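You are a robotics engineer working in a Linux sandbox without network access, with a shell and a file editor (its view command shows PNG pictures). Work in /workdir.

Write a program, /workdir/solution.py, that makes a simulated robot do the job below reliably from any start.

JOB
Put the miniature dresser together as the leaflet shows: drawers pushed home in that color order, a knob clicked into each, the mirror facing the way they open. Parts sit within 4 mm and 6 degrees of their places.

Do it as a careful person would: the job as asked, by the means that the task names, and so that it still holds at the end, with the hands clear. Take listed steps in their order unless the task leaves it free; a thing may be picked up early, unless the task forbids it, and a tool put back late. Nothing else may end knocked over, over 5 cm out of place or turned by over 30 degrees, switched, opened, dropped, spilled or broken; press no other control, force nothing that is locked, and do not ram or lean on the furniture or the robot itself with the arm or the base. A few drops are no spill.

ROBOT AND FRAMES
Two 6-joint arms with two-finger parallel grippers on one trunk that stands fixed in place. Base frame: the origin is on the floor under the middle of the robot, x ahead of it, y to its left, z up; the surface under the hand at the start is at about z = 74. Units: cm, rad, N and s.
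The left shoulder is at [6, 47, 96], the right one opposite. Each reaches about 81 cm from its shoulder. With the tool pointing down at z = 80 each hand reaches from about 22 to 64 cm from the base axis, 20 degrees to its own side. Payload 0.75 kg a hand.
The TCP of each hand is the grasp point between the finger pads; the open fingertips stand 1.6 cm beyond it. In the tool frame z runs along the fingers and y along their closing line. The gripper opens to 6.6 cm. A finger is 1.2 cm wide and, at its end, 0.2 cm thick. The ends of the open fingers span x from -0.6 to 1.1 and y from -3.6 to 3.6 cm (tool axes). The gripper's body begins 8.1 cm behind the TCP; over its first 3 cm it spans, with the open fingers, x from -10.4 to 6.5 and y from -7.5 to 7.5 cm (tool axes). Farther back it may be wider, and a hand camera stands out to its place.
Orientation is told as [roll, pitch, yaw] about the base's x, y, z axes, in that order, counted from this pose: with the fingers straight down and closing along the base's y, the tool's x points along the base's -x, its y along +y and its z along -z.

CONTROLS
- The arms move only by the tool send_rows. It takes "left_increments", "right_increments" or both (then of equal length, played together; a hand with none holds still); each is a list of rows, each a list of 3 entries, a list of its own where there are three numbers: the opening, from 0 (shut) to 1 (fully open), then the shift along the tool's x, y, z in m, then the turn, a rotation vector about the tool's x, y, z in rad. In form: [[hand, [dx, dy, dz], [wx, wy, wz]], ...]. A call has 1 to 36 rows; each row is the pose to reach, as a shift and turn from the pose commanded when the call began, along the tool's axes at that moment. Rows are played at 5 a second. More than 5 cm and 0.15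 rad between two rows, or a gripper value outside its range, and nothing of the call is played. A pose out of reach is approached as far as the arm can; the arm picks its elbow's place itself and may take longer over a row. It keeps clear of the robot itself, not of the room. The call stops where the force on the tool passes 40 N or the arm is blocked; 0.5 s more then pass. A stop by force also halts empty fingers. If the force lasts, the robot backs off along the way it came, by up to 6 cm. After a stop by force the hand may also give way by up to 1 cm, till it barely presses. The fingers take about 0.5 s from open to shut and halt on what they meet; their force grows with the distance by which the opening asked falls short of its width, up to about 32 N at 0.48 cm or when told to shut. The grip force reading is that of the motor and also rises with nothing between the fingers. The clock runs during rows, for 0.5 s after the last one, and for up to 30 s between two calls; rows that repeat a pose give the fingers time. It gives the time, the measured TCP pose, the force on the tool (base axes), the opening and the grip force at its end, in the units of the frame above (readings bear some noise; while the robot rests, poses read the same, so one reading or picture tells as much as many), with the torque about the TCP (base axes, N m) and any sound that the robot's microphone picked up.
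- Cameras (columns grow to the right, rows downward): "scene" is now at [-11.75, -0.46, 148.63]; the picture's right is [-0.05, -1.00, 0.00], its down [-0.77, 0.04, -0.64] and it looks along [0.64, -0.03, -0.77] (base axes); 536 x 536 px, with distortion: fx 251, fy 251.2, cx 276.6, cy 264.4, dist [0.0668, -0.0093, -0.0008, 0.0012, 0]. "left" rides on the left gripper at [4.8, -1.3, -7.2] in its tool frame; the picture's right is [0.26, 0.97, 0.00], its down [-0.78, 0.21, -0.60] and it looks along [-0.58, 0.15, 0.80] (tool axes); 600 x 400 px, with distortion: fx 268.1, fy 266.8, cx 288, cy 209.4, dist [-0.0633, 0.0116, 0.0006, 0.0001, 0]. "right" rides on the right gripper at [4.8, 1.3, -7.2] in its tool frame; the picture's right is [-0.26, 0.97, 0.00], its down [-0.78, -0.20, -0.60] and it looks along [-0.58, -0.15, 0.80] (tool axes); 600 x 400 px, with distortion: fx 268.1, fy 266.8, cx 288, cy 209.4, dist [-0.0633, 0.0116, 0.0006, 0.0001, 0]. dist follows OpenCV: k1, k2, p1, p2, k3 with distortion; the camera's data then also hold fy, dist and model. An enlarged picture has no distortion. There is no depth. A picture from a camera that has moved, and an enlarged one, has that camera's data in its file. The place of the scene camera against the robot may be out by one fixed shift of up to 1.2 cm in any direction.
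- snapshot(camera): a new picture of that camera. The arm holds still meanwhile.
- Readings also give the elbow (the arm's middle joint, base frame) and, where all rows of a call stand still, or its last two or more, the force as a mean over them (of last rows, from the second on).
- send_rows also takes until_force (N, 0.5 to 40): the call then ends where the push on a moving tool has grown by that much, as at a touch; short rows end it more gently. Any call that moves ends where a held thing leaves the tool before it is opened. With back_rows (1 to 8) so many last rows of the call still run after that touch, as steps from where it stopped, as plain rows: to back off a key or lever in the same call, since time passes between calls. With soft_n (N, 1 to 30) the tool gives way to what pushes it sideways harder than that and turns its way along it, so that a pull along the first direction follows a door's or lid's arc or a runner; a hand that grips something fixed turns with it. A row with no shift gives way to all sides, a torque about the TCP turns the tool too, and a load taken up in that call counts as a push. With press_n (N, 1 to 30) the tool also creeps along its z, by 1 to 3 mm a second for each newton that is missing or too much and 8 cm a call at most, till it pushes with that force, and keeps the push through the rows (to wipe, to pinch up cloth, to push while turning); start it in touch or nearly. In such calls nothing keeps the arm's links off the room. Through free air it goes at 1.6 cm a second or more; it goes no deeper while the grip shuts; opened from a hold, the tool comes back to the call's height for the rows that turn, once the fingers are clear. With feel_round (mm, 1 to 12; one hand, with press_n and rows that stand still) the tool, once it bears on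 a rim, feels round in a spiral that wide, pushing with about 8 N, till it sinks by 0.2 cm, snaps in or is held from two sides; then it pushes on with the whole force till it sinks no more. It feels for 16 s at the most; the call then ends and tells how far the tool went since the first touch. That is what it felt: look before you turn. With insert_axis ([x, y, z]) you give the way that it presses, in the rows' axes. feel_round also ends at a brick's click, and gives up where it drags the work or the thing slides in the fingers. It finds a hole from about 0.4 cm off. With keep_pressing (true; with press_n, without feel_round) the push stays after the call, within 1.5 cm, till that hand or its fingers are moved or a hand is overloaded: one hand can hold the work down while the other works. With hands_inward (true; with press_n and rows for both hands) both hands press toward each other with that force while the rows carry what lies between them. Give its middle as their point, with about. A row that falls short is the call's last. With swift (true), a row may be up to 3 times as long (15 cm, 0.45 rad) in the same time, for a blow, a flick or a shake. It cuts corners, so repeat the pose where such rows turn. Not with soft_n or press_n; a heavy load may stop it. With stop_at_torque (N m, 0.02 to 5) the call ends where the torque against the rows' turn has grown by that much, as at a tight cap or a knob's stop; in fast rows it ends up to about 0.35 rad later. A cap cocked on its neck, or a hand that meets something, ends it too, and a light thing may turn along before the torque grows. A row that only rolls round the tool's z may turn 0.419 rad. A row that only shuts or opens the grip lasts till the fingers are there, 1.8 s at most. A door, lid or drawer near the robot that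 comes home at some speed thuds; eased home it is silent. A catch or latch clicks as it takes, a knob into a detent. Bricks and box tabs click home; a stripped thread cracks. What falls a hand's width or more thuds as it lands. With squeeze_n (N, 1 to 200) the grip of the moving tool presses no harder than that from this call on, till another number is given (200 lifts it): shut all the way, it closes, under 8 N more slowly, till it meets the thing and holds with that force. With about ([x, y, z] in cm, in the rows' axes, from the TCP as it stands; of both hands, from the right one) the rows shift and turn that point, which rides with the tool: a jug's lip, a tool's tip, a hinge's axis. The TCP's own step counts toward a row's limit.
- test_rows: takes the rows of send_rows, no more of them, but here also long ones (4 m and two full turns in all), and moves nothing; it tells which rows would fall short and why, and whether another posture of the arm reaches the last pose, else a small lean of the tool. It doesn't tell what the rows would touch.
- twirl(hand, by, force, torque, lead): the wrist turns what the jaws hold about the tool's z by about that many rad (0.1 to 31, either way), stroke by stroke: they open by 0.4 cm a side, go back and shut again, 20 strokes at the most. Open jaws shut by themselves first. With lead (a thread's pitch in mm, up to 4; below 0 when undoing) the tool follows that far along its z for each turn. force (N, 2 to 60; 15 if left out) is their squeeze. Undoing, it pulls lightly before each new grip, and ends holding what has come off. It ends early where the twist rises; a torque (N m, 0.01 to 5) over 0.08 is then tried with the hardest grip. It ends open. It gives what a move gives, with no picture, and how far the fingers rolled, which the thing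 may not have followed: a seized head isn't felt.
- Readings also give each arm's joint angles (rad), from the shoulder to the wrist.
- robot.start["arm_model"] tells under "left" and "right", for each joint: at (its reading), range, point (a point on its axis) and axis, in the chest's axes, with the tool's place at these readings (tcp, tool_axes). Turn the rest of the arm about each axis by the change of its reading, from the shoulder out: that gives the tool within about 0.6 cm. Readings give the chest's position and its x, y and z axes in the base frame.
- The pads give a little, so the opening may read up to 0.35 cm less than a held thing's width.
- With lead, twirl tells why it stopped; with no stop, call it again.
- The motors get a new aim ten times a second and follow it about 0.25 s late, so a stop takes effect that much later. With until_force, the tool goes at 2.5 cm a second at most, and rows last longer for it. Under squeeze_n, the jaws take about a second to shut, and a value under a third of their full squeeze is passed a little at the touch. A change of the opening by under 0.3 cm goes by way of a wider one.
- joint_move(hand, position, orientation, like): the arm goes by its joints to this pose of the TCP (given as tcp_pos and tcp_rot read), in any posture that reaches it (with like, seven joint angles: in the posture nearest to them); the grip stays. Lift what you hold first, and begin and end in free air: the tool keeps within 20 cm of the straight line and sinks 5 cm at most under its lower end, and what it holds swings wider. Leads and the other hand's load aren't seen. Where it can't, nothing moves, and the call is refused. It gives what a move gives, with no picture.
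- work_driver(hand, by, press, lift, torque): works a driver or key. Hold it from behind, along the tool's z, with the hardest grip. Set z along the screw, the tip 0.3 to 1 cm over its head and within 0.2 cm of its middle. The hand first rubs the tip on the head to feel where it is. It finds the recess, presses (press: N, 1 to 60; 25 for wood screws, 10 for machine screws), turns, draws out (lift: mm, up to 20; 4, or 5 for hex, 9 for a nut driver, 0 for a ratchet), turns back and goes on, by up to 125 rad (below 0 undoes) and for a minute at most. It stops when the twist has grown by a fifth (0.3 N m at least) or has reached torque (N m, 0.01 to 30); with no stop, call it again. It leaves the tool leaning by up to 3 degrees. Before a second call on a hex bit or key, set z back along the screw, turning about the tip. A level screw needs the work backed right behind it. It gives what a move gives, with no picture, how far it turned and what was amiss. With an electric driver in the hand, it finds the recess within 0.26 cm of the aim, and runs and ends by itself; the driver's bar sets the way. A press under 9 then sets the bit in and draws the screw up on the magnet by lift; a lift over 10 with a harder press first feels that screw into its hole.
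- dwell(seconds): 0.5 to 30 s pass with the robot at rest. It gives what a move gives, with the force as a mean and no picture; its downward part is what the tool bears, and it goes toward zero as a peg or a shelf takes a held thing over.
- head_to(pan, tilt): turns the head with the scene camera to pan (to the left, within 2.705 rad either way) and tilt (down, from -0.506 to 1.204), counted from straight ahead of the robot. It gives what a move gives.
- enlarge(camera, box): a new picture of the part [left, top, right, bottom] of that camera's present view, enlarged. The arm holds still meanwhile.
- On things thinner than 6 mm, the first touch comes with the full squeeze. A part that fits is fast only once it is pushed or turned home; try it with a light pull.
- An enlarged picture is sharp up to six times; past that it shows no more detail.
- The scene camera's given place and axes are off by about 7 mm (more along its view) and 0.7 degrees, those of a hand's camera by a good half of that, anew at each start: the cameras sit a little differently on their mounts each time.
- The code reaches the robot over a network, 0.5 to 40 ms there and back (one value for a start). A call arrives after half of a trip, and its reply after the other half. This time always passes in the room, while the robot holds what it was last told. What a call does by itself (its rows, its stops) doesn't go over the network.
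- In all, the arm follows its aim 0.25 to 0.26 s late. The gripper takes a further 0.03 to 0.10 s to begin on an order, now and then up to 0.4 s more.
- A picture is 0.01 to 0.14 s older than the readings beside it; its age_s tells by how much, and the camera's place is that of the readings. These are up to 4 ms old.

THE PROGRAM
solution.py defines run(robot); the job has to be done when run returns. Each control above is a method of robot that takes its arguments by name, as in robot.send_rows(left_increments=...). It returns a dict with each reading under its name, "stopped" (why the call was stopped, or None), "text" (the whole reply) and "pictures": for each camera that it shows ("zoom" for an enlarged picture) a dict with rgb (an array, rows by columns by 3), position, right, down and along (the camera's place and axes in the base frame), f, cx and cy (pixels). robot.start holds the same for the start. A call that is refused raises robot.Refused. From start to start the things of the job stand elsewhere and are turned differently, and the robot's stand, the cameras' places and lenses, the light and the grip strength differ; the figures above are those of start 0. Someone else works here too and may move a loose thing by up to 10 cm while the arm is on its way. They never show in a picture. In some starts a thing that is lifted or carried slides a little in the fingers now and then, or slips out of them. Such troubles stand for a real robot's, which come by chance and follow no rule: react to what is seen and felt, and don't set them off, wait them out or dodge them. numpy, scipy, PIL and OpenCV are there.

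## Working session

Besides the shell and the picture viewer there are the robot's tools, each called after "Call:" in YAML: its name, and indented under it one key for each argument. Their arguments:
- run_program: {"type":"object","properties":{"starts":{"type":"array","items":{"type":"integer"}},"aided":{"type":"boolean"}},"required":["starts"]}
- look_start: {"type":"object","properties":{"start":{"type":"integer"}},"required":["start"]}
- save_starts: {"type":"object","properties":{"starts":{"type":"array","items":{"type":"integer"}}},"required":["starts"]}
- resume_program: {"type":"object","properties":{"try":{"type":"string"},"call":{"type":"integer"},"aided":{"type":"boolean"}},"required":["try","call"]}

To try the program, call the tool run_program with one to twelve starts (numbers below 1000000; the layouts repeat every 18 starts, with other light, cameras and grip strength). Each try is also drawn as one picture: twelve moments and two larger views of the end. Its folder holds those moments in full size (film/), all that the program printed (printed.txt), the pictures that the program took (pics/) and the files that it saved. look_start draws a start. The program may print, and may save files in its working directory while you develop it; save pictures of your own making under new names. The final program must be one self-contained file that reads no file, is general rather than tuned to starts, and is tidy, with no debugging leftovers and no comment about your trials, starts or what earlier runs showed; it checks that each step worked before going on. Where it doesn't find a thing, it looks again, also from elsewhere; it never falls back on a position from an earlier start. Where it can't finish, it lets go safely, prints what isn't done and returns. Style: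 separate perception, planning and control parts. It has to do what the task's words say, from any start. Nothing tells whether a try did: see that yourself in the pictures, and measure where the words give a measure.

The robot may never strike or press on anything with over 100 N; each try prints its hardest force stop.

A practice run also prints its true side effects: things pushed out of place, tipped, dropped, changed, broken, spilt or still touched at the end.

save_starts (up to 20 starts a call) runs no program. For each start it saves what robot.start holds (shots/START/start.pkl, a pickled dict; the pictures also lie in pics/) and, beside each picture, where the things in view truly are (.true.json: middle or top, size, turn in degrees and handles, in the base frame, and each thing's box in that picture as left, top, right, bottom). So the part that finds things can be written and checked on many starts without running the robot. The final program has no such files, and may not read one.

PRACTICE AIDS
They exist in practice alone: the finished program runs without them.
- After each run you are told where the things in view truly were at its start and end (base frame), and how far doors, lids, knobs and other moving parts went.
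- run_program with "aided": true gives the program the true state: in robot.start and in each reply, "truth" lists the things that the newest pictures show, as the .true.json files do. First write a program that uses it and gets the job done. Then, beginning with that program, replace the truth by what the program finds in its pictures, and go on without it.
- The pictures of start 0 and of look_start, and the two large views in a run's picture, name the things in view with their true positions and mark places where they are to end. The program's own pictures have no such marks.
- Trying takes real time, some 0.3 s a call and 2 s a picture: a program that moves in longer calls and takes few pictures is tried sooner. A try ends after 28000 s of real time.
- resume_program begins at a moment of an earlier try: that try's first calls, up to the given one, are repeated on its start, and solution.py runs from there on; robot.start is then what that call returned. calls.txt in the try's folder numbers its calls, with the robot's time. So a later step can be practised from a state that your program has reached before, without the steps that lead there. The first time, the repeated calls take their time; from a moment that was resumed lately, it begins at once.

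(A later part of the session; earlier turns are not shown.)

```bash
cd /workdir; cat src/e_planning.py
```

```text
# ======================================================================================
# Planning: free space, grips and moves
# ======================================================================================

BACK_OFF = 4.5
CHASSIS_FRONT, CHASSIS_TOP, CHASSIS_MARGIN = 17.0, 83.0, 1.1
CHASSIS = Frame(np.eye(4), None, Shape("chassis", [block((-20, CHASSIS_FRONT), (-70, 70), (40, CHASSIS_TOP), ROBOT)]))
# What the robot keeps off its forearm, and what it keeps off its chassis: balls (x, y, z, radius) in the tool frame.
HAND_CORNERS = np.array([(-10.6, y, z, 0) for y in (-2.6, 2.6) for z in (-16, -10)] + [(0, y, -11.2, 0) for y in (-7.7, 7.7)])
HAND_BULK = np.array([(x, y, z, 0.5) for x, z in ((-10, -9.8), (-10, -11.4), (-10, -13), (-7, -15)) for y in (-2, 2)]
                     + [(0, y, z, 0.5) for y in (-7.2, 7.2) for z in (-8.5, -10.7)]
                     + [(0, 0, z, radius) for z, radius in ((0, 1.8), (-4.5, 2.6), (-13.5, 3.9), (-17, 3.7), (-20, 3.0))] + [(4.7, 0, -9, 1.5)])
SIGHT_LINE = np.linspace((4.8, 0, -7.2), PINCH, 7)[1:5]


def hand_balls(width):
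    """The hand as balls (x, y, z, radius) in the tool frame; the fingers are points along their edges."""
    sections = np.vstack([(1.65, -0.35, 1.0, 0.0, 0.25), FINGER_SECTIONS[1:]])[::-1]
    balls = []
    for z in (1.65, 0.8, 0.0, -1.0, -2.0, -3.2, -4.6, -6.2):
        low, high, inner, outer = (np.interp(z, sections[:, 0], sections[:, k]) for k in range(1, 5))
        balls += [(x, side * (width / 2 + y), z, 0) for side in (-1, 1)
                  for x, y in ((low, inner), (high, inner), (low, outer), (high, outer), ((low + high) / 2, outer))]
    balls += [(0, y, -10, 2.3) for y in (-6, -4, 4, 6)] + [(x, y, -10, 2.3) for x in (-1.5, 1.5) for y in (-2, 0, 2)]
    balls += [(0, 0, z, 4.2) for z in (-13.5, -17, -20)]
    balls += [(x, y, z, 2.5) for x, z in ((-5.5, -12.5), (-8.6, -11.8), (-8.6, -14.2), (4.7, -9)) for y in (-1.2, 1.2)]
    return np.array(balls, float)


def arm_balls(model, postures, carried):
    """Centres (..., n, 3) and radii of the balls that ride on the tool, followed by those of the forearm."""
    elbow, wrist, tool, _ = model.links(postures)
    forearm = elbow[..., None, :] + np.linspace(0, 0.87, 8)[:, None] * (wrist - elbow)[..., None, :]
    return np.concatenate([apply_each(tool, carried[:, :3]), forearm], -2), np.r_[carried[:, 3], np.full(8, 4.0)]


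def skin(bodies, spacing=2.4):
    """Points all over the boxes of some bodies."""
    points = []
    for body in bodies:
        for low, high in body.shape.boxes:
            counts = np.ceil((high - low) / spacing).astype(int) + 1
            grid = np.stack(np.meshgrid(*(np.linspace(a, b, n) for a, b, n in zip(low, high, counts))), -1).reshape(-1, 3)
            points.append(apply(body.world, grid[((grid == low) | (grid == high)).any(1)]))
    points = np.vstack(points)
    return points[np.unique(np.rint(points / (0.3 * spacing)), axis=0, return_index=True)[1]]


def strain(model, postures):
    """A cost that is near 0 for easy postures, rises toward the robot's own limits and is infinite beyond them."""
    margin = np.minimum(postures - JOINT_LOW, JOINT_HIGH - postures)
    elbow, wrist, tool, _ = Kinematics.links(model, postures)
    corners, bulk = (apply_each(tool, balls[:, :3]) for balls in (HAND_CORNERS, HAND_BULK))
    corners, back = corners - wrist[..., None, :], unit(elbow - wrist)[..., None, :]
    apart = np.linalg.norm(corners - back * np.maximum((corners * back).sum(-1, keepdims=True), 0), axis=-1).min(-1) - 4
    outside = np.maximum(bulk[..., ::2] - (CHASSIS_FRONT, CHASSIS_TOP) - CHASSIS_MARGIN, 0)
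    apart = np.minimum(apart, 2 * (np.linalg.norm(outside, axis=-1) - HAND_BULK[:, 3]).min(-1))
    cost = 2 * np.exp(-np.maximum(margin, 0) / (0.1, 0.1, 0.2, 0.1, 0.15, 0.1)).sum(-1) + np.exp(-np.maximum(apart, 0))
    return np.where((margin > 0).all(-1) & (apart > 0), cost, np.inf)


class Space:
    """The room that one arm has among some bodies and the other arm, with a finger opening and perhaps a load."""

    def __init__(self, model, bodies, width, other=None, load=None):
        self.model, self.other = model, other
        self.obstacles = Obstacles([*bodies, CHASSIS])
        self.carried = hand_balls(width)
        if load is not None:
            self.carried = np.vstack([self.carried, np.insert(load, 3, 0, 1)])

    def clearance(self, postures):
        centres, radii = arm_balls(self.model, postures, self.carried)
        nearest = (self.obstacles.distance(centres) - radii).min(-1)
        if self.other is not None:
            for centre, radius in zip(*self.other):
                if np.linalg.norm(np.clip(centre, centres.min((0, 1)), centres.max((0, 1))) - centre) < 14:
                    nearest = np.minimum(nearest, (np.linalg.norm(centres - centre, axis=-1) - radii).min(-1) - radius - 1)
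        return nearest

    def dense(self, corners, step=3.0, turn_step=0.115):
        """Postures along straight joint moves through the corners, near enough together to be rows."""
        path = [corners[0]]
        for start, end in zip(corners, corners[1:]):
            shares = np.linspace(0, 1, 25)
            tools = self.model.tool(start + shares[:, None] * (end - start))
            cosines = (np.einsum("nij,nij->n", tools[1:, :3, :3], tools[:-1, :3, :3]) - 1) / 2
            lengths = np.maximum(np.linalg.norm(np.diff(tools[:, :3, 3], axis=0), axis=1) / step, np.arccos(np.clip(cosines, -1, 1)) / turn_step)
            lengths = np.r_[0, np.cumsum(np.maximum(lengths, np.abs(end - start).max() / 24 / 0.2) + 1e-6)]
            marks = np.linspace(0, lengths[-1], math.ceil(lengths[-1]) + 1)[1:]
            path += list(start + np.interp(marks, lengths, shares)[:, None] * (end - start))

    def free(self, path, ends, margin):
        """Whether a path keeps the margin, and stays above low clutter, except as it leaves and nears its ends."""
        if not np.isfinite(strain(self.model, path[1:])).all():
            return False
        tools = self.model.tool(path)
        away = [np.linalg.norm(tools[:, :3, 3] - tools[k, :3, 3], axis=1) for k in (0, -1)]
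        aside = np.min([np.linalg.norm(tools[:, :2, 3] - tools[k, :2, 3], axis=1) for k in (0, -1)], 0)
        lowest = (tools[:, 2, :3] @ self.carried[:, :3].T - self.carried[:, 3]).min(1) + tools[:, 2, 3]
        if ((lowest < TABLE + CLUTTER_HEIGHT) & (aside > 4)).any():
            return False
        needed = np.minimum(margin, np.minimum(*(end - 0.2 + 0.15 * distance for end, distance in zip(ends, away))))
        return all((self.clearance(path[k::3]) >= needed[k::3]).all() for k in range(min(3, len(path))))

    def raised(self, posture):
        """Postures above and behind this one."""
        tool = self.model.tool(posture)
        inward = unit((self.model.shoulder - tool[:3, 3]) * (1, 1, 0))
        steps = [Z * 5, Z * 10, Z * 16, -tool[:3, 2] * 6, -tool[:3, 2] * 12, Z * 10 + inward * 4, Z * 18 + inward * 8, Z * 26 + inward * 12]
        postures, reached = self.model.solve(np.array([shift(*step) @ tool for step in steps]))
        return [q for q in postures[reached] if np.abs(q - posture).max() < 1.2]

    def route(self, start, goal):
        """A free path of postures from start to goal, or None."""
        ends = self.clearance(np.array([start, goal]))
        options = [[q for q in (start, a, b, goal) if q is not None]
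                   for a in [None, *self.raised(start)] for b in [None, *self.raised(goal)]]
        random = np.random.default_rng(0)
        for corners in [options[k] for k in random.integers(len(options), size=160)]:
            middle = (corners[1] + corners[-2]) / 2 + random.normal((0, -0.3, 0, 0, 0, 0), (0.3, 0.25, 0.3, 0.4, 0.4, 0.4))
            options.append(corners[:len(corners) // 2] + [middle] + corners[len(corners) // 2:])
        options.sort(key=lambda corners: np.linalg.norm(np.diff(corners, axis=0) * (1, 1, 1, 0.4, 0.5, 0.3), axis=1).sum() + 0.15 * len(corners))
        for margin in (2.5, 1.3):
            for corners in options:
                path = self.dense(corners)
                if self.free(path, ends, margin):
                    return path
        return None

    def straight(self, tools):
        """The postures for a row of tool poses, or None if the arm cannot run through them."""
        postures, reached = self.model.solve(np.array(tools))
        smooth = len(tools) < 2 or np.abs(np.diff(postures, axis=0)).max() < 0.6
        return postures if reached.all() and smooth and np.isfinite(strain(self.model, postures)).all() else None


class Grip:
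    """A way to hold a part: the tool's pose in the part's frame, the width held and the opening to come with."""

    def __init__(self, tool, width, opening, cost):
        self.tool, self.width, self.opening, self.cost = tool, width, opening, cost


def pinches(spots, closing, approach, tilts, width, opening, depth=0.7, view=0.4, cost=0.0):
    """Grips at these spots, leaning about the closing line. `view` is the cost of having the camera on the lower side."""
    grips = []
    for spot, tilt, side in itertools.product(spots, np.radians(tilts), (-1, 1)):
        along = turn(closing * tilt) @ approach
        tool = frame(along, np.cross(side * closing, along))
        tool[:3, 3] = spot - tool[:3, :3] @ (PINCH[0], 0, PINCH[2] - depth)
        lower = np.sign(round(tool[:3, 0] @ approach, 3))
        grips.append(Grip(tool, width, opening, cost + 0.8 * tilt ** 2 + 0.5 * (abs(view) + view * lower)))
    return grips


def edge_pinches(spots, closing, approach, tilts, width, opening):
    """Grips in which the fingertips reach as far as the spots, along the approach, and no farther."""
    return [grip for tilt in tilts for grip in pinches(np.array(spots) - approach * 0.5 * abs(math.sin(math.radians(tilt))),
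                                                       closing, approach, [tilt], width, opening, 0.0)]


def grips_of(shape):
    """All the ways in which a part of this shape may be held, but for its symmetry."""
    some, many = range(-45, 46, 15), range(-70, 71, 10)
    if shape is SHELF:
        return pinches([(0, 1.3 - DEPTH / 2, 0)], Z, Y, range(-40, 41, 10), 0.5, 2.2)
    if shape is KNOB:
        return (pinches([(0, 0, 1.25)], X, -Z, many, 1.7, 3.4, 0.45, -0.6)
                + pinches([(0, 0, 1.2)], X, -Z, [-150, -135, -120, -105, 105, 120, 135, 150], 1.7, 3.4, 0.25, -0.6))
    if shape is TOP:
        return edge_pinches([(0, BOSS_Y, PLATE + 0.4)], Y, -Z, range(-60, 61, 10), 2.3, 4.2)
    if shape is MIRROR:
        return pinches([(0, 0, 6.6)], Y, -Z, many, 0.75, 2.6) + pinches([(0, 0, 4.63)], X, -Z, many, 5.8, 6.6, 0.3, cost=2)
    if shape is CARCASS:
        walls = (-5.86, 5.86)
        return (pinches([(x, FRONT + 1.5, z) for x in walls for z in BAYS[1:3]], X, Y, some, 0.88, 3.0, view=0)
                + pinches([(x, 0, CROWN - 1.5) for x in walls], X, -Z, some, 0.88, 3.0, view=0)
                + pinches([(0, BACK + 0.25, CROWN - 1.5)], Y, -Z, some, 0.5, 2.6, view=0))
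    grips = edge_pinches([(0, 0.6, 0)], Z, Y, range(-30, 31, 10), 4.0, 5.8)
    for pitch in np.radians([-26, -18, -10, 10, 18, 26]):
        grips += pinches([(0, 0.3 + 2.3 * abs(pitch), 0)], turn(X * pitch) @ Z, turn(X * pitch) @ Y, range(-30, 31, 15), 4.1, 6.2,
                         cost=3.5 + 6 * abs(pitch))
    for tilt, y in ((40, 4.5), (45, 4.0), (50, 3.6), (55, 3.25), (60, 2.95)):
        grips += pinches([(x, y, 1.0) for x in (-5, 5)], X, Y, [-tilt], 0.4, 2.2, view=1.0, cost=0.5 * y - 2)
    return grips


def drawer_pokes():
    """Poses of the shut fingers just in front of a drawer."""
    pokes = []
    for x in (0, -2.4, 2.4):
        spot = [(x, -0.25, -0.7)]
        for poke in edge_pinches(spot, X, Y, (-30, -40, -50), 0, 0) + edge_pinches(spot, Z, Y, range(-30, 31, 10), 0, 0):
            poke.cost += abs(x)
            pokes.append(poke)
    return pokes


def twins_of(shape):
    """The turns that leave a shape as it is."""
    if shape is SHELF:
        return np.array([np.eye(4)] + [spin(axis, np.pi) for axis in (X, Y, Z)])
    if shape is KNOB:
        return np.array([spin(Z, angle) for angle in np.arange(16) * np.pi / 8])
    return np.eye(4)[None]


class Place:
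    """A pose for a part. It gets there by a straight stroke of this length, from the direction `out`."""

    def __init__(self, world, stroke, cost=0.0, out=Z):
        self.world, self.cost, self.out, self.lift = world, cost, out, shift(*(stroke * out))


class Seat:
    """Where a part is to sit in another. Heights count from there, along the way by which the part comes out."""

    # Per shape: the direction out; the heights of the first touch, of being surely inside, and of letting go; how much a twist matters.
    KINDS = {SHELF: (-Y, BACK - FRONT, 8.2, 0, 5.5), TOP: (Z, 0.77, 0.38, 0, 5.5), KNOB: (Z, PEG, 0.4, 0, 0.0), MIRROR: (Z, TAB, 0.6, 0, 1.5),
             **dict.fromkeys(DRAWERS, (-Y, BACK - FRONT + OVERHANG, 8.2, 5.6, 5.5))}
    AIMS = ((0, 0), (0, 0), (0, 0.12), (0, -0.12), (0.12, 0), (-0.12, 0))

    def __init__(self, base, local, shape, twin=np.eye(4)):
        self.frame, self.shape, self.base = Frame(local @ twin, base), shape, base
        while self.base.parent is not None:
            self.base = self.base.parent
        out, self.depth, self.inside, self.release, self.lever = self.KINDS[shape]
        out = np.rint(out @ twin[:3, :3])
        self.tip, self.allowance = frame(out, X, out * (shape.hull @ out).min()), np.zeros(3)

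    @property
    def out(self):
        return (self.frame.world @ self.tip)[:3, 2]

    def place(self, cost=0.0):
        return Place(self.pose(self.release), self.depth + 2.0 - self.release, cost, self.out)

    def pose(self, height, x=0.0, y=0.0, yaw=0.0, tilt=0.0):
        """The part's pose with its tip this high over the seat; x runs along the part's width.

        A drawer enters the middle of its bay and then sinks onto the shelf.
        """
        y += np.interp(height, (4.5, 7.5), (0, DRAWER_PLAY / 2)) * (self.shape in DRAWERS)
        return self.frame.world @ self.tip @ shift(x, y, height) @ spin(Z, yaw) @ spin(Y, tilt) @ inverse(self.tip)

    def offset(self, part):
        """Shift and turn of a part's tip from its seated pose."""
        return difference(inverse(self.pose(0) @ self.tip) @ part.world @ self.tip, np.eye(4))

    def way_in(self, attempt):
        """The offsets at which the part is measured and at which it is aimed, and those that then lead it inside.

        A shelf leads with one corner, and a wiggle makes each corner find its groove. The other parts go round
        in small circles; those with round pegs first try it straight.
        """
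        depth, (x, y) = self.depth, self.AIMS[attempt]
        turns = np.linspace(0, 3, 25)
        circle = np.exp(2j * np.pi * turns)
        if self.shape is SHELF:
            tilt, wiggle = math.radians(2.5), math.radians(1.5)
            steps = [(h, -0.17) for h in np.linspace(0.45, 0, 16)] + [(h, 0.17) for h in np.linspace(-0.05, -0.6, 18)]
            way = [(depth + h, x + side, y, wiggle if k % 4 < 2 else -wiggle, tilt) for k, (h, side) in enumerate(steps)]
            far, near = ((depth + h, x - 0.17, y, 0, tilt) for h in (1.15, 0.55))
            return far, near, way + [(depth - h,) for h in (0.7, 1.0, 1.4)]
        if self.shape in DRAWERS:
            way = [(8.6 - 0.3 * done, x + spot.real, y + 0.7 * spot.imag) for done, spot in zip(turns, np.minimum(0.1 + 0.1 * turns, 0.28) * circle)]
            return (depth + 0.45, x, y), (depth - 0.5, x, y), [(8.9, x, y), *way, (7.65,), (7.6,)]
        way = [(depth - 0.15 - 0.08 * done, x + spot.real, y + spot.imag) for done, spot in zip(turns, np.minimum(0.1 * turns, 0.2) * circle)]
        way = way if attempt or self.shape is MIRROR else way[:1]
        return (depth + 0.75, x, y), (depth + 0.15, x, y), [(depth, x, y), *way, *((h, x, y) for h in np.linspace(depth - 0.4, self.inside - 0.35, 3))]


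class Move:
    """One pick and place. The grip refers to the part's pose `start`, and to the place's pose turned by `twin`."""

    def __init__(self, arm, grip, start, place, twin, last):
        self.arm, self.grip, self.start, self.place, self.twin, self.last = arm, grip, start, place, twin, last
        self.end = place.world @ twin


class MovePlanner:
    """Chooses arm and grip for bringing a part to one of some places, by way of other places if need be."""

    REGRIP = 4.0

    def __init__(self, scene, arms, part, grips=None):
        self.part, self.arms, self.twins = part, arms, twins_of(part.shape)
        self.family = scene.family(part) or [part]
        self.others = [body for body in scene.solids() if body not in self.family]
        own = Obstacles(self.family)
        self.grips = []
        for grip in grips or grips_of(part.shape):
            balls = hand_balls(grip.opening)
            if part is arms[0].held or (own.distance(apply(part.world @ grip.tool, balls[:, :3])) - balls[:, 3]).min() > 0.05:
                self.grips.append(grip)
        self.tools = np.array([grip.tool for grip in self.grips])

    def postures(self, place):
        """Postures at the grip, backed off and lifted: (arm, grip, twin, 3, 6)."""
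        tools = (place.world @ self.twins)[None] @ self.tools[:, None]
        stages = np.stack([tools, tools @ shift(z=-BACK_OFF), place.lift @ tools], -3)
        return np.array([arm.model.solve(stages)[0] for arm in self.arms])

    def reach_costs(self, place):
        postures = self.postures(place)
        costs = np.array([strain(arm.model, q).max(-1) for arm, q in zip(self.arms, postures)])
        costs[np.ptp(postures, axis=-2).max(-1) > 1.0] = np.inf
        if self.part.shape is CARCASS:
            tools, middle = place.world @ self.tools, apply(place.world, (0, 0.8, 12))
            lever = np.abs((np.cross(middle - tools[:, :3, 3], Z) * tools[:, :3, 1]).sum(1))
            costs += np.where(lever < 7, 0.02 * lever ** 2, np.inf)[:, None]
        return costs

    def room_costs(self, place, costs):
        """The reach costs, raised for grips that are tight or blocked, or in which the hand's camera is blind."""
        postures, tools = self.postures(place), (place.world @ self.twins)[None] @ self.tools[:, None]
        costs += 3 * (Obstacles(self.others).distance(apply_each(tools, SIGHT_LINE)).min(-1) < 0.5)
        for a, arm in enumerate(self.arms):
            for opening in {grip.opening for grip in self.grips}:
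                chosen = np.isfinite(costs[a]) & np.array([grip.opening == opening for grip in self.grips])[:, None]
                if chosen.any():
                    room = Space(arm.model, self.others, opening).clearance(postures[a][chosen].reshape(-1, 6)).reshape(-1, 3).min(1)
                    costs[a][chosen] += np.where(room > 0.08, 1.5 * np.exp(-np.maximum(room, 0) / 0.5), np.inf)
        return costs

    def taking_costs(self):
        """What it costs to take the part where it is: (arm, grip)."""
        start = Place(self.part.world, 3.0)
        return self.room_costs(start, self.reach_costs(start)).min(-1)

    def touches(self, place):
        """The arms and grips with which the part can be reached at a place, best first."""
        costs = self.room_costs(place, self.reach_costs(place))[..., 0] + [grip.cost for grip in self.grips]
        costs += 0.3 * np.linalg.norm(self.postures(place)[:, :, 0, 0] - [[arm.q] for arm in self.arms], axis=-1)
        order = np.argsort(costs, axis=None)[:np.isfinite(costs).sum()]
        return [(self.arms[a], self.grips[g]) for a, g in zip(*np.unravel_index(order, costs.shape))]

    def onward(self, places, last):
        """The moves of a part that is held already, best first."""
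        costs = np.array([self.room_costs(place, self.reach_costs(place))[0, 0] + place.cost for place in places]).ravel()
        for k in np.argsort(costs)[:np.isfinite(costs).sum()]:
            place, twin = divmod(k, len(self.twins))
            yield Move(self.arms[0], self.grips[0], self.part.world, places[place], self.twins[twin], last)

    def moves(self, goals, stops, lift, setbacks):
        """The first moves of the best plans, best first. After setbacks other grips get their chance."""
        places = [Place(self.part.world, lift), *goals, *stops]
        full = np.array([self.reach_costs(place) for place in places])
        extra = np.array([place.cost for place in places])
        grip_costs = np.tile([grip.cost for grip in self.grips], len(self.arms))
        grip_costs += setbacks * np.random.default_rng(setbacks).random(len(grip_costs))
        is_goal, checked = np.array([place in goals for place in places]), set()
        while True:
            table = full.min(-1).reshape(len(places), -1)
            remaining, rounds = np.where(is_goal, extra, np.inf), []
            for _ in range(3 if stops else 1):
                arrival = table + remaining[:, None]
                arrival[0] = np.inf
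                totals = table + arrival.min(0) + grip_costs
                rounds.append((totals.argmin(1), arrival.argmin(0)))
                remaining = np.where(is_goal, extra, totals.min(1) + self.REGRIP + extra)
            if not np.isfinite(remaining[0]):
                return
            chain = [0]
            for best_grip, best_place in reversed(rounds):
                if not is_goal[chain[-1]]:
                    chain.append(best_place[best_grip[chain[-1]]])
            if set(chain) <= checked:
                a, g = divmod(rounds[-1][0][0], len(self.grips))
                first, second = (self.twins[full[k, a, g].argmin()] for k in chain[:2])
                yield Move(self.arms[a], self.grips[g], self.part.world @ first, places[chain[1]], second, bool(is_goal[chain[1]]))
                full[chain[1], a, g] = np.inf
            for k in set(chain) - checked:
                full[k] = self.room_costs(places[k], full[k])
                checked.add(k)


def swing(space, hull, grip, start, end):
    """Tool poses that carry the carcass low over the bench between two resting poses, never face down; or None."""
    random = np.random.default_rng(0)
    whole = turn_vector(end[:3, :3] @ start[:3, :3].T)
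    turns = [whole] + [whole - 2 * np.pi * unit(whole)] * (norm(whole) > 2.2)
    first, final = (apply(matrix, CARCASS.centre)[:2] for matrix in (start, end))
    plans = [(0.3 * height + 0.1 * norm(aside) + abs(share - 0.5), vector, height, (first + final) / 2 + aside, share)
             for vector in turns for height in (2.0, 4.0, 7.0, 11.0)
             for aside, share in [(np.zeros(2), 0.5), *zip(random.normal(0, 6, (40, 2)), random.choice([0, 0.15, 0.35, 0.5, 0.65, 0.85, 1], 40))]]
    for _, vector, height, via, share in sorted(plans, key=lambda plan: plan[0]):
        keys = np.array([(*first, 0, 0), (*first, 0, height), (*via, share, height), (*final, 1, height), (*final, 1, 2.0)])
        poses = []
        for a, b in zip(keys, keys[1:]):
            count = math.ceil(max(norm(b[:2] - a[:2]) / 1.6, abs(b[3] - a[3]) / 1.0, abs(b[2] - a[2]) * norm(vector) / 0.08))
            for x, y, done, lifted in np.linspace(a, b, count + 1)[1:]:
                rotation = turn(vector * done) @ start[:3, :3]
                middle = rotation @ CARCASS.centre
                poses.append(pose(rotation, (x - middle[0], y - middle[1], TABLE + lifted - (hull @ rotation[2]).min())))
        poses = np.array(poses)
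        postures = space.straight(poses @ grip.tool)
        if postures is not None and (poses[:, 2, 1] < max(0.06, start[2, 1] + 0.01)).all():
            needed = np.minimum(1.2, space.clearance(postures[:1])[0] - 0.3 + 0.2 * np.arange(len(poses)))
            if all((space.clearance(postures[k::4]) > needed[k::4]).all() for k in range(min(4, len(poses)))):
                return poses
    return None


def viewpoints(space, mount, target, distances=(16, 21, 27)):
    """Free postures from which the hand's camera sees a point in the upper half of its picture, easiest first."""
    tools = []
    aim = turn(X * -0.25)
    for distance, rise, bearing, roll in itertools.product(distances, (45, 62, 80), range(0, 360, 30), range(0, 360, 45)):
        rise, bearing, roll = np.radians([rise, bearing, roll])
        sight = -np.array([math.cos(rise) * math.cos(bearing), math.cos(rise) * math.sin(bearing), math.sin(rise)])
        tools.append(frame(sight, np.cross(sight, Z), target - distance * sight) @ spin(Z, roll) @ pose(aim) @ inverse(mount))
    postures = space.model.solve(np.array(tools))[0]
    costs = strain(space.model, postures) + 0.1 * np.abs(postures[:, [3, 5]]).sum(1)
    order = np.argsort(costs)[:min(240, np.isfinite(costs).sum())]
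    return postures[order][space.clearance(postures[order]) > 3.0] if len(order) else postures[:0]


class Site:
    """The strip of bench, up to the sill, where the dresser is built.

    The carcass first lies there with its feet toward the robot. Then it stands facing the robot, far
    enough from the chassis for a hand to reach the lowest drawer.
    """

    WIDTH, LYING_LENGTH, STAND_X = 14.0, 24.0, 45.5
    DRESSER = Shape("dresser", [block((-7.5, 7.5), (-6, 6.5), (0, CROWN + PLATE), UNKNOWN)])

    def __init__(self, x, y):
        self.x, self.y = x, y

    def lying(self):
        return resting(CARCASS, CARCASS.stances[1][0], -np.pi / 2, (self.x + CARCASS.centre[2], self.y))

    def standing(self, x=STAND_X, yaw=0.0):
        return resting(CARCASS, Z, yaw - np.pi / 2, (x, self.y))

    def dresser(self):
        return Frame(self.standing(), None, self.DRESSER)

    def distance(self, points, length=60.0):
        outside = np.abs(points[..., :2] - (self.x + length / 2, self.y)) - (length / 2, self.WIDTH / 2)
        return np.linalg.norm(np.maximum(outside, 0), axis=-1)

    def covers(self, part, length=60.0):
        return self.distance(skin([part], 1.0), length).min() < 1.8

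    def blockers(self, scene, arms):
        """The loose parts that lie on the site, or that could not be taken once the dresser stands there."""
        def hemmed_in(part):
            planner = MovePlanner(scene, arms, part)
            planner.others = [body for body in planner.others if not body.under(scene.carcass)]
            without = planner.taking_costs().min()
            planner.others.append(self.dresser())
            return planner.taking_costs().min() > without + 3

        return [part for part in scene.loose() if part in scene.drawers + scene.knobs and (self.covers(part) or hemmed_in(part))]

    @classmethod
    def choose(cls, scene, arms):
        """The site that the arms reach best and that takes the least clearing."""
        fixtures = skin([body for body in (scene.rack, scene.holder, scene.top) if body in scene.known])
        shelves = MovePlanner(scene, arms[1:], Frame(np.eye(4), None, SHELF))
        grip_costs = [grip.cost for grip in shelves.grips]
        removal = {part: min(20, MovePlanner(scene, arms, part).taking_costs().min())
                   for part in scene.loose() if part in scene.drawers + scene.knobs}
        best = (np.inf, None)
        for x, y in itertools.product(np.arange(19.0, 33), np.arange(-14.0, 18)):
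            site = cls(x, y)
            near_end = np.c_[np.full(5, x), y + np.linspace(-7, 7, 5)]
            if site.distance(fixtures).min() < 1.8 or x + cls.LYING_LENGTH > scene.sill.world[0, 3] - 3 or scene.room_at(near_end).min() < 0.4:
                continue
            farthest = Place(shift(y=2) @ site.lying() @ SHELF_SEATS[-1], 11)
            cost = 0.15 * abs(y) + min(90, 5 * (shelves.reach_costs(farthest)[0].min(-1) + grip_costs).min())
            cost += sum(2 + removal[part] * site.covers(part, cls.LYING_LENGTH) for part in removal if site.covers(part))
            best = min(best, (cost, site), key=lambda entry: entry[0])
        return best[1]


def free_places(scene, part, seed=0, site=None, count=70):
    """Some places on the bare bench, and off the site if one is given, where a part can rest; a knob on its side."""
    shape = part.shape
    others = Obstacles([body for body in scene.known if not body.under(part) and body is not scene.bench])
    spots = np.vstack([part.middle[:2], scene.CELLS[::2, ::2][scene.room_at(scene.CELLS[::2, ::2]) > 2.5]])
    turned = [resting(shape, shape.stances[2 * (shape is KNOB)][0], yaw, (0, 0)) for yaw in heading(part.world[:, 0]) + np.arange(12) * np.pi / 6]
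    worlds = np.array([shift(x, y) @ world for x, y in spots for world in turned])
    points = apply_each(worlds, apply(inverse(part.world), skin([part], 3.0)))
    allowed = scene.room_at(points).min(1) > 0.8
    if site is not None:
        allowed &= (site.distance(points).min(1) > 2.5) & (Obstacles([site.dresser()]).distance(points).min(1) > 7)
    worlds, rooms = worlds[allowed], others.distance(points[allowed]).min(1)
    costs = np.where(rooms > 1.0, 4 * np.exp(-rooms / 2.5) + 0.03 * np.linalg.norm(worlds[:, :3, 3] - part.middle, axis=1), np.inf)
    order = np.argsort(costs + 6 * np.random.default_rng(seed).random(len(costs)))[:min(count, np.isfinite(costs).sum())]
    return [Place(worlds[k], 3.0, costs[k]) for k in order]


def holder_seats(scene):
    """The empty holes of the holder."""
    taken = [knob.world[:2, 3] for knob in scene.knobs if knob in scene.loose()]
    return [Place(world, 3.0) for world in holder_places(scene.holder)
            if scene.holder in scene.known and all(norm(spot - world[:2, 3]) > 2 for spot in taken)]
```

Call:
run_program:
  starts: [21,26,30,25]
  aided: true

```text
start 21: the program ran to its end; ended at 548 s after 355 calls; force stops 0; side effects: none; picture: runs/025_start21/film.png
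truly, at the start (base frame, cm): miniature dresser middle [55.3, -8.7, 85.7], turned -93.0 degrees; shelf board middle [45.0, -23.7, 78.6], turned -90.0 degrees; shelf board middle [51.0, -23.7, 78.6], turned -90.0 degrees; shelf board middle [57.0, -23.7, 78.6], turned -90.0 degrees; dresser top middle [53.2, -42.1, 75.2], turned -163.0 degrees; oval mirror middle [39.0, -23.7, 78.3], turned -90.0 degrees; blue drawer middle [42.0, 20.4, 78.4], turned 111.0 degrees; teal drawer middle [50.0, 4.0, 78.4], turned 2.0 degrees; green drawer middle [57.6, 19.2, 78.4], turned 99.0 degrees; cream drawer middle [45.8, -6.8, 78.4], turned 92.0 degrees; copper knob middle [42.1, -32.2, 75.4], turned -130.0 degrees; copper knob middle [37.5, -40.7, 75.8], turned 90.0 degrees; copper knob middle [32.0, -38.3, 75.4], turned 56.0 degrees; copper knob middle [36.8, -11.4, 75.4], turned 109.0 degrees; door key middle [41.3, 32.5, 77.5], turned -90.0 degrees; leaflet middle [69.2, 10.3, 99.5], turned -90.0 degrees
truly, at the end (base frame, cm): miniature dresser middle [46.3, -7.4, 85.7], turned -88.0 degrees; shelf board middle [46.1, -7.5, 82.7], turned 92.0 degrees; shelf board middle [46.1, -7.3, 87.4], turned -88.0 degrees; shelf board middle [46.1, -7.4, 92.1], turned -88.0 degrees; dresser top middle [46.2, -7.3, 97.8], turned -88.0 degrees; oval mirror middle [39.0, -23.7, 78.3], turned -90.0 degrees; blue drawer middle [42.0, 20.4, 78.4], turned 111.0 degrees; teal drawer middle [50.2, 4.9, 76.0], turned 5.0 degrees; green drawer middle [46.0, -7.5, 89.7], turned -89.0 degrees; cream drawer middle [46.1, -7.5, 94.4], turned -89.0 degrees; copper knob middle [42.1, -32.2, 75.4], turned -130.0 degrees; copper knob middle [37.5, -40.7, 75.8], turned 90.0 degrees; copper knob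 middle [32.0, -38.3, 75.4], turned 56.0 degrees; copper knob middle [42.4, -35.8, 75.8], turned 87.0 degrees; door key middle [41.3, 32.5, 77.5], turned -90.0 degrees; thumb nut middle [38.0, 39.0, 74.8], turned 90.0 degrees
fit the teal drawer: the fingers missed the teal
fit the teal drawer: no way to move the teal
fit the teal drawer: no way to move the teal
fit the teal drawer: no way to move the teal
fit the teal drawer: no way to move the teal
fit the teal drawer: no way to move the teal
fit the teal drawer: no way to move the teal
Not done: fit the teal drawer; fit the blue drawer; fit the cream drawer's knob; fit the green drawer's knob; fit the teal drawer's knob; fit the blue drawer's knob; fit the mirror
== end #355 t=548 real=925

start 26: the program ran to its end; ended at 920 s after 590 calls; force stops 0; side effects: none; picture: runs/025_start26/film.png
truly, at the start (base frame, cm): miniature dresser middle [50.3, -3.2, 85.7], turned -87.0 degrees; shelf board middle [40.0, -18.7, 78.6], turned -90.0 degrees; shelf board middle [46.0, -18.7, 78.6], turned -90.0 degrees; shelf board middle [52.0, -18.7, 78.6], turned -90.0 degrees; dresser top middle [48.8, -35.7, 75.2], turned -22.0 degrees; oval mirror middle [34.0, -18.7, 78.3], turned -90.0 degrees; blue drawer middle [38.6, 11.4, 78.4], turned -142.0 degrees; teal drawer middle [46.2, 34.4, 78.4], turned 179.0 degrees; green drawer middle [33.6, 30.4, 78.4], turned -180.0 degrees; cream drawer middle [48.9, 22.0, 78.4], turned -24.0 degrees; copper knob middle [34.3, -4.2, 75.4], turned 45.0 degrees; copper knob middle [34.8, -0.1, 75.4], turned -62.0 degrees; copper knob middle [39.1, 0.9, 75.4], turned -55.0 degrees; copper knob middle [26.9, -27.8, 75.4], turned 47.0 degrees; leaflet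 middle [64.2, 15.3, 99.5], turned -90.0 degrees; door key middle [36.3, 37.5, 77.5], turned -90.0 degrees
truly, at the end (base frame, cm): miniature dresser middle [46.3, -2.4, 85.7], turned -90.0 degrees; shelf board middle [46.1, -2.3, 82.7], turned 90.0 degrees; shelf board middle [46.0, -2.3, 87.4], turned -90.0 degrees; shelf board middle [46.0, -2.3, 92.1], turned -90.0 degrees; dresser top middle [46.3, -2.4, 97.8], turned -90.0 degrees; oval mirror middle [34.0, -18.7, 78.3], turned -90.0 degrees; blue drawer middle [46.0, -2.5, 80.3], turned -91.0 degrees; teal drawer middle [46.1, -2.3, 85.0], turned -90.0 degrees; green drawer middle [46.1, -2.3, 89.7], turned -90.0 degrees; cream drawer middle [46.1, -2.3, 94.4], turned -90.0 degrees; copper knob middle [41.0, -2.3, 94.4], turned 90.0 degrees; copper knob middle [41.0, -2.3, 85.0], turned 90.0 degrees; copper knob middle [41.0, -2.3, 89.7], turned -90.0 degrees; copper knob middle [27.5, -33.7, 75.4], turned -37.0 degrees; door key middle [36.3, 37.5, 77.5], turned -90.0 degrees; thumb nut middle [33.0, 44.0, 74.8], turned 90.0 degrees
fit the cream drawer's knob: the knob is not where it was thought to be
fit the blue drawer's knob: no way to move the knob
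fit the blue drawer's knob: no way to move the knob
fit the blue drawer's knob: no way to move the knob
fit the blue drawer's knob: no way to move the knob
fit the blue drawer's knob: no way to move the knob
fit the blue drawer's knob: no way to move the knob
fit the blue drawer's knob: no way to move the knob
Not done: fit the blue drawer's knob; fit the mirror
== end #590 t=920 real=1683

start 30: the program ran to its end; ended at 1042 s after 643 calls; force stops 0; side effects: none; picture: runs/025_start30/film.png
truly, at the start (base frame, cm): miniature dresser middle [52.4, 2.5, 85.7], turned 99.0 degrees; shelf board middle [45.0, -13.7, 78.6], turned -90.0 degrees; shelf board middle [51.0, -13.7, 78.6], turned -90.0 degrees; shelf board middle [57.0, -13.7, 78.6], turned -90.0 degrees; dresser top middle [54.2, -28.7, 75.2], turned -1.0 degrees; oval mirror middle [39.0, -13.7, 78.3], turned -90.0 degrees; blue drawer middle [37.8, 6.7, 78.4], turned -62.0 degrees; teal drawer middle [58.6, 29.1, 78.4], turned 97.0 degrees; green drawer middle [43.3, 27.7, 78.4], turned 78.0 degrees; cream drawer middle [55.5, 16.8, 78.4], turned -90.0 degrees; copper knob middle [31.9, -26.6, 75.4], turned 8.0 degrees; copper knob middle [35.1, -31.8, 75.4], turned 7.0 degrees; copper knob middle [35.0, -2.0, 75.4], turned -67.0 degrees; copper knob middle [45.8, -23.0, 74.9], turned 89.0 degrees; leaflet middle [69.2, 20.3, 99.5], turned -90.0 degrees
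truly, at the end (base frame, cm): miniature dresser middle [46.9, 1.8, 85.7], turned -86.0 degrees; shelf board middle [46.6, 1.8, 82.7], turned -86.0 degrees; shelf board middle [46.6, 1.8, 87.4], turned -86.0 degrees; shelf board middle [46.6, 1.8, 92.1], turned -86.0 degrees; dresser top middle [46.9, 1.8, 97.8], turned -86.0 degrees; oval mirror middle [48.1, 1.8, 101.7], turned -86.0 degrees; blue drawer middle [46.6, 1.8, 80.3], turned -86.0 degrees; teal drawer middle [46.6, 1.9, 85.0], turned -86.0 degrees; green drawer middle [46.6, 1.8, 89.7], turned -86.0 degrees; cream drawer middle [46.6, 1.8, 94.4], turned -86.0 degrees; copper knob middle [41.6, 1.5, 94.4], turned -86.0 degrees; copper knob middle [41.6, 1.5, 89.7], turned -86.0 degrees; copper knob middle [41.6, 1.5, 85.0], turned 94.0 degrees; copper knob middle [41.6, 1.5, 80.3], turned -86.0 degrees; door key middle [41.3, 42.5, 77.5], turned -90.0 degrees; thumb nut middle [38.0, 49.0, 74.8], turned 90.0 degrees
The dresser is together.
== end #643 t=1042 real=1934

start 25: the program ran to its end; ended at 983 s after 644 calls; force stops 0; side effects: none; picture: runs/025_start25/film.png
truly, at the start (base frame, cm): miniature dresser middle [49.8, -2.2, 85.7], turned -90.0 degrees; shelf board middle [40.0, -18.7, 78.6], turned -90.0 degrees; shelf board middle [46.0, -18.7, 78.6], turned -90.0 degrees; shelf board middle [52.0, -18.7, 78.6], turned -90.0 degrees; dresser top middle [49.5, -33.4, 75.2], turned 0.0 degrees; oval mirror middle [34.0, -18.7, 78.3], turned -90.0 degrees; blue drawer middle [37.8, 18.6, 78.4], turned 163.0 degrees; teal drawer middle [50.9, 12.6, 78.4], turned -56.0 degrees; green drawer middle [48.6, 30.3, 78.4], turned -5.0 degrees; cream drawer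 middle [33.2, -0.2, 78.4], turned -93.0 degrees; copper knob middle [35.7, -26.2, 75.4], turned -131.0 degrees; copper knob middle [39.1, -27.9, 75.4], turned -81.0 degrees; copper knob middle [28.3, -24.7, 75.4], turned 17.0 degrees; copper knob middle [43.1, -11.3, 75.4], turned -54.0 degrees; leaflet middle [64.2, 15.3, 99.5], turned -90.0 degrees; door key middle [36.2, 37.5, 77.5], turned -90.0 degrees
truly, at the end (base frame, cm): miniature dresser middle [47.3, -1.5, 85.7], turned -88.0 degrees; shelf board middle [47.0, -1.5, 82.7], turned 92.0 degrees; shelf board middle [47.0, -1.6, 87.4], turned -88.0 degrees; shelf board middle [46.9, -1.6, 92.1], turned -88.0 degrees; dresser top middle [47.3, -1.6, 97.8], turned -88.0 degrees; oval mirror middle [34.0, -18.7, 78.3], turned -90.0 degrees; blue drawer middle [47.0, -1.4, 80.3], turned -88.0 degrees; teal drawer middle [47.0, -1.4, 85.0], turned -88.0 degrees; green drawer middle [47.0, -1.4, 89.7], turned -88.0 degrees; cream drawer middle [47.0, -1.4, 94.4], turned -88.0 degrees; copper knob middle [42.0, -1.6, 89.7], turned -88.0 degrees; copper knob middle [41.9, -1.6, 94.4], turned 92.0 degrees; copper knob middle [28.3, -24.7, 75.4], turned 17.0 degrees; copper knob middle [42.0, -1.6, 85.0], turned 92.0 degrees; door key middle [36.2, 37.5, 77.5], turned -90.0 degrees; thumb nut middle [33.0, 44.0, 74.8], turned 90.0 degrees
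fit the blue drawer: the blue drawer sticks
fit the blue drawer's knob: no way to move the knob
fit the blue drawer's knob: no way to move the knob
fit the blue drawer's knob: no way to move the knob
fit the blue drawer's knob: no way to move the knob
fit the blue drawer's knob: no way to move the knob
fit the blue drawer's knob: no way to move the knob
fit the blue drawer's knob: no way to move the knob
Not done: fit the blue drawer's knob; fit the mirror
== end #644 t=983 real=1834
```

```bash
cd /workdir; grep -E '^==|^fit|FAIL|WIDE|STOP|plan|survey' runs/025_start21/trace.txt | tail -60
```

```text
== 0 get ready  #0 t=0 real=0
   #10 survey missing [] moved [] 16.9s
   #31 survey missing [] moved [] 6.2s
== 1 lay the carcass down  #31 t=66 real=106
   plan cream right last=True from [ 43. -12.  80.] along [ 0.82  0.01 -0.57] to [38.  7. 80.] along [-0.01  0.82 -0.57] cam [-0.01  0.57  0.82] 0.7s
   #50 survey missing [] moved [] 3.7s
   plan knob right last=True from [ 36. -12.  77.] along [-0.16  0.07 -0.98] to [ 42. -36.  78.] along [-0.12  0.12 -0.98] cam [ 0.69 -0.7  -0.17] 2.1s
   #78 survey missing [] moved [] 4.0s
   plan carcass right last=True from [ 50. -15.  86.] along [ 0.96 -0.06 -0.26] to [ 38. -14.  83.] along [-0.28 -0.   -0.96] cam [-0.96 -0.    0.28] 0.2s
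   #99 survey missing [] moved [] 4.0s
== 2 fit shelf 1  #99 t=175 real=284
   plan shelf right last=True from [ 44. -24.  83.] along [-0.   -0.17 -0.98] to [35. -9. 83.] along [-0.02  0.17 -0.98] cam [0.   0.99 0.17] 0.2s
   #126 survey missing [] moved [] 4.5s
== 3 fit shelf 2  #126 t=217 real=357
   plan shelf right last=True from [ 50. -25.  83.] along [ 0.    0.17 -0.98] to [40. -8. 83.] along [-0.02  0.17 -0.98] cam [-0.    0.99  0.17] 0.1s
   #155 survey missing [] moved [] 4.5s
== 4 fit shelf 3  #155 t=257 real=427
   plan shelf right last=True from [ 56. -25.  83.] along [ 0.    0.17 -0.98] to [44. -8. 83.] along [-0.02  0.17 -0.98] cam [0.   0.99 0.17] 0.1s
   #184 survey missing [] moved [] 4.0s
== 5 stand the carcass up  #184 t=297 real=491
   plan carcass right last=True from [ 38. -14.  83.] along [-0.28 -0.   -0.96] to [ 41. -14.  86.] along [ 0.97  0.   -0.26] cam [-0.26 -0.   -0.97] 0.3s
   #205 survey missing [] moved [] 3.5s
== 6 fit the top  #205 t=325 real=543
   plan top right last=True from [ 51. -44.  76.] along [ 0.74  0.21 -0.64] to [47. -9. 99.] along [-0.    0.77 -0.64] cam [-0.    0.64  0.77] 0.1s
   #231 survey missing [] moved [] 3.7s
== 7 fit the cream drawer  #231 t=358 real=601
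   plan cream left last=True from [33.  9. 84.] along [-0.17  0.   -0.99] to [35. -7. 95.] along [ 0.99 -0.16 -0.  ] cam [-0.16 -0.99 -0.  ] 0.9s
   #272 survey missing [] moved [] 4.0s
== 8 fit the green drawer  #272 t=427 real=727
   plan green left last=True from [57. 14. 80.] along [ 0.76  0.12 -0.64] to [38. -3. 91.] along [ 0.64  0.01 -0.77] cam [0.77 0.01 0.64] 0.9s
   #313 survey missing [] moved [] 3.5s
== 9 fit the teal drawer  #313 t=500 real=846
   plan teal left last=True from [49.  4. 82.] along [ 0.51 -0.37 -0.78] to [36. -7. 85.] along [ 0.79 -0.48 -0.38] cam [-0.43 -0.88  0.22] 0.7s
   #317 STOP stopped in row 1 (left hand): the held thing left the tool; the commanded pose is now the measured one
fit the teal drawer: the fingers missed the teal
== 9 fit the teal drawer  #317 t=511 real=860 c50
   #325 survey missing [] moved [('teal', 7.8)] 13.6s
fit the teal drawer: no way to move the teal
== 9 fit the teal drawer  #325 t=521 real=884 c51
   #330 survey missing [] moved [] 3.0s
fit the teal drawer: no way to move the teal
== 9 fit the teal drawer  #330 t=535 real=895 c52
   #335 survey missing [] moved [] 3.1s
fit the teal drawer: no way to move the teal
== 9 fit the teal drawer  #335 t=537 real=900 c53
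   #340 survey missing [] moved [] 3.1s
fit the teal drawer: no way to move the teal
== 9 fit the teal drawer  #340 t=540 real=906 c54
   #345 survey missing [] moved [] 3.6s
fit the teal drawer: no way to move the teal
== 9 fit the teal drawer  #345 t=543 real=913 c55
   #350 survey missing [] moved [] 3.4s
fit the teal drawer: no way to move the teal
   #355 survey missing [] moved [] 3.1s
== end #355 t=548 real=925
```

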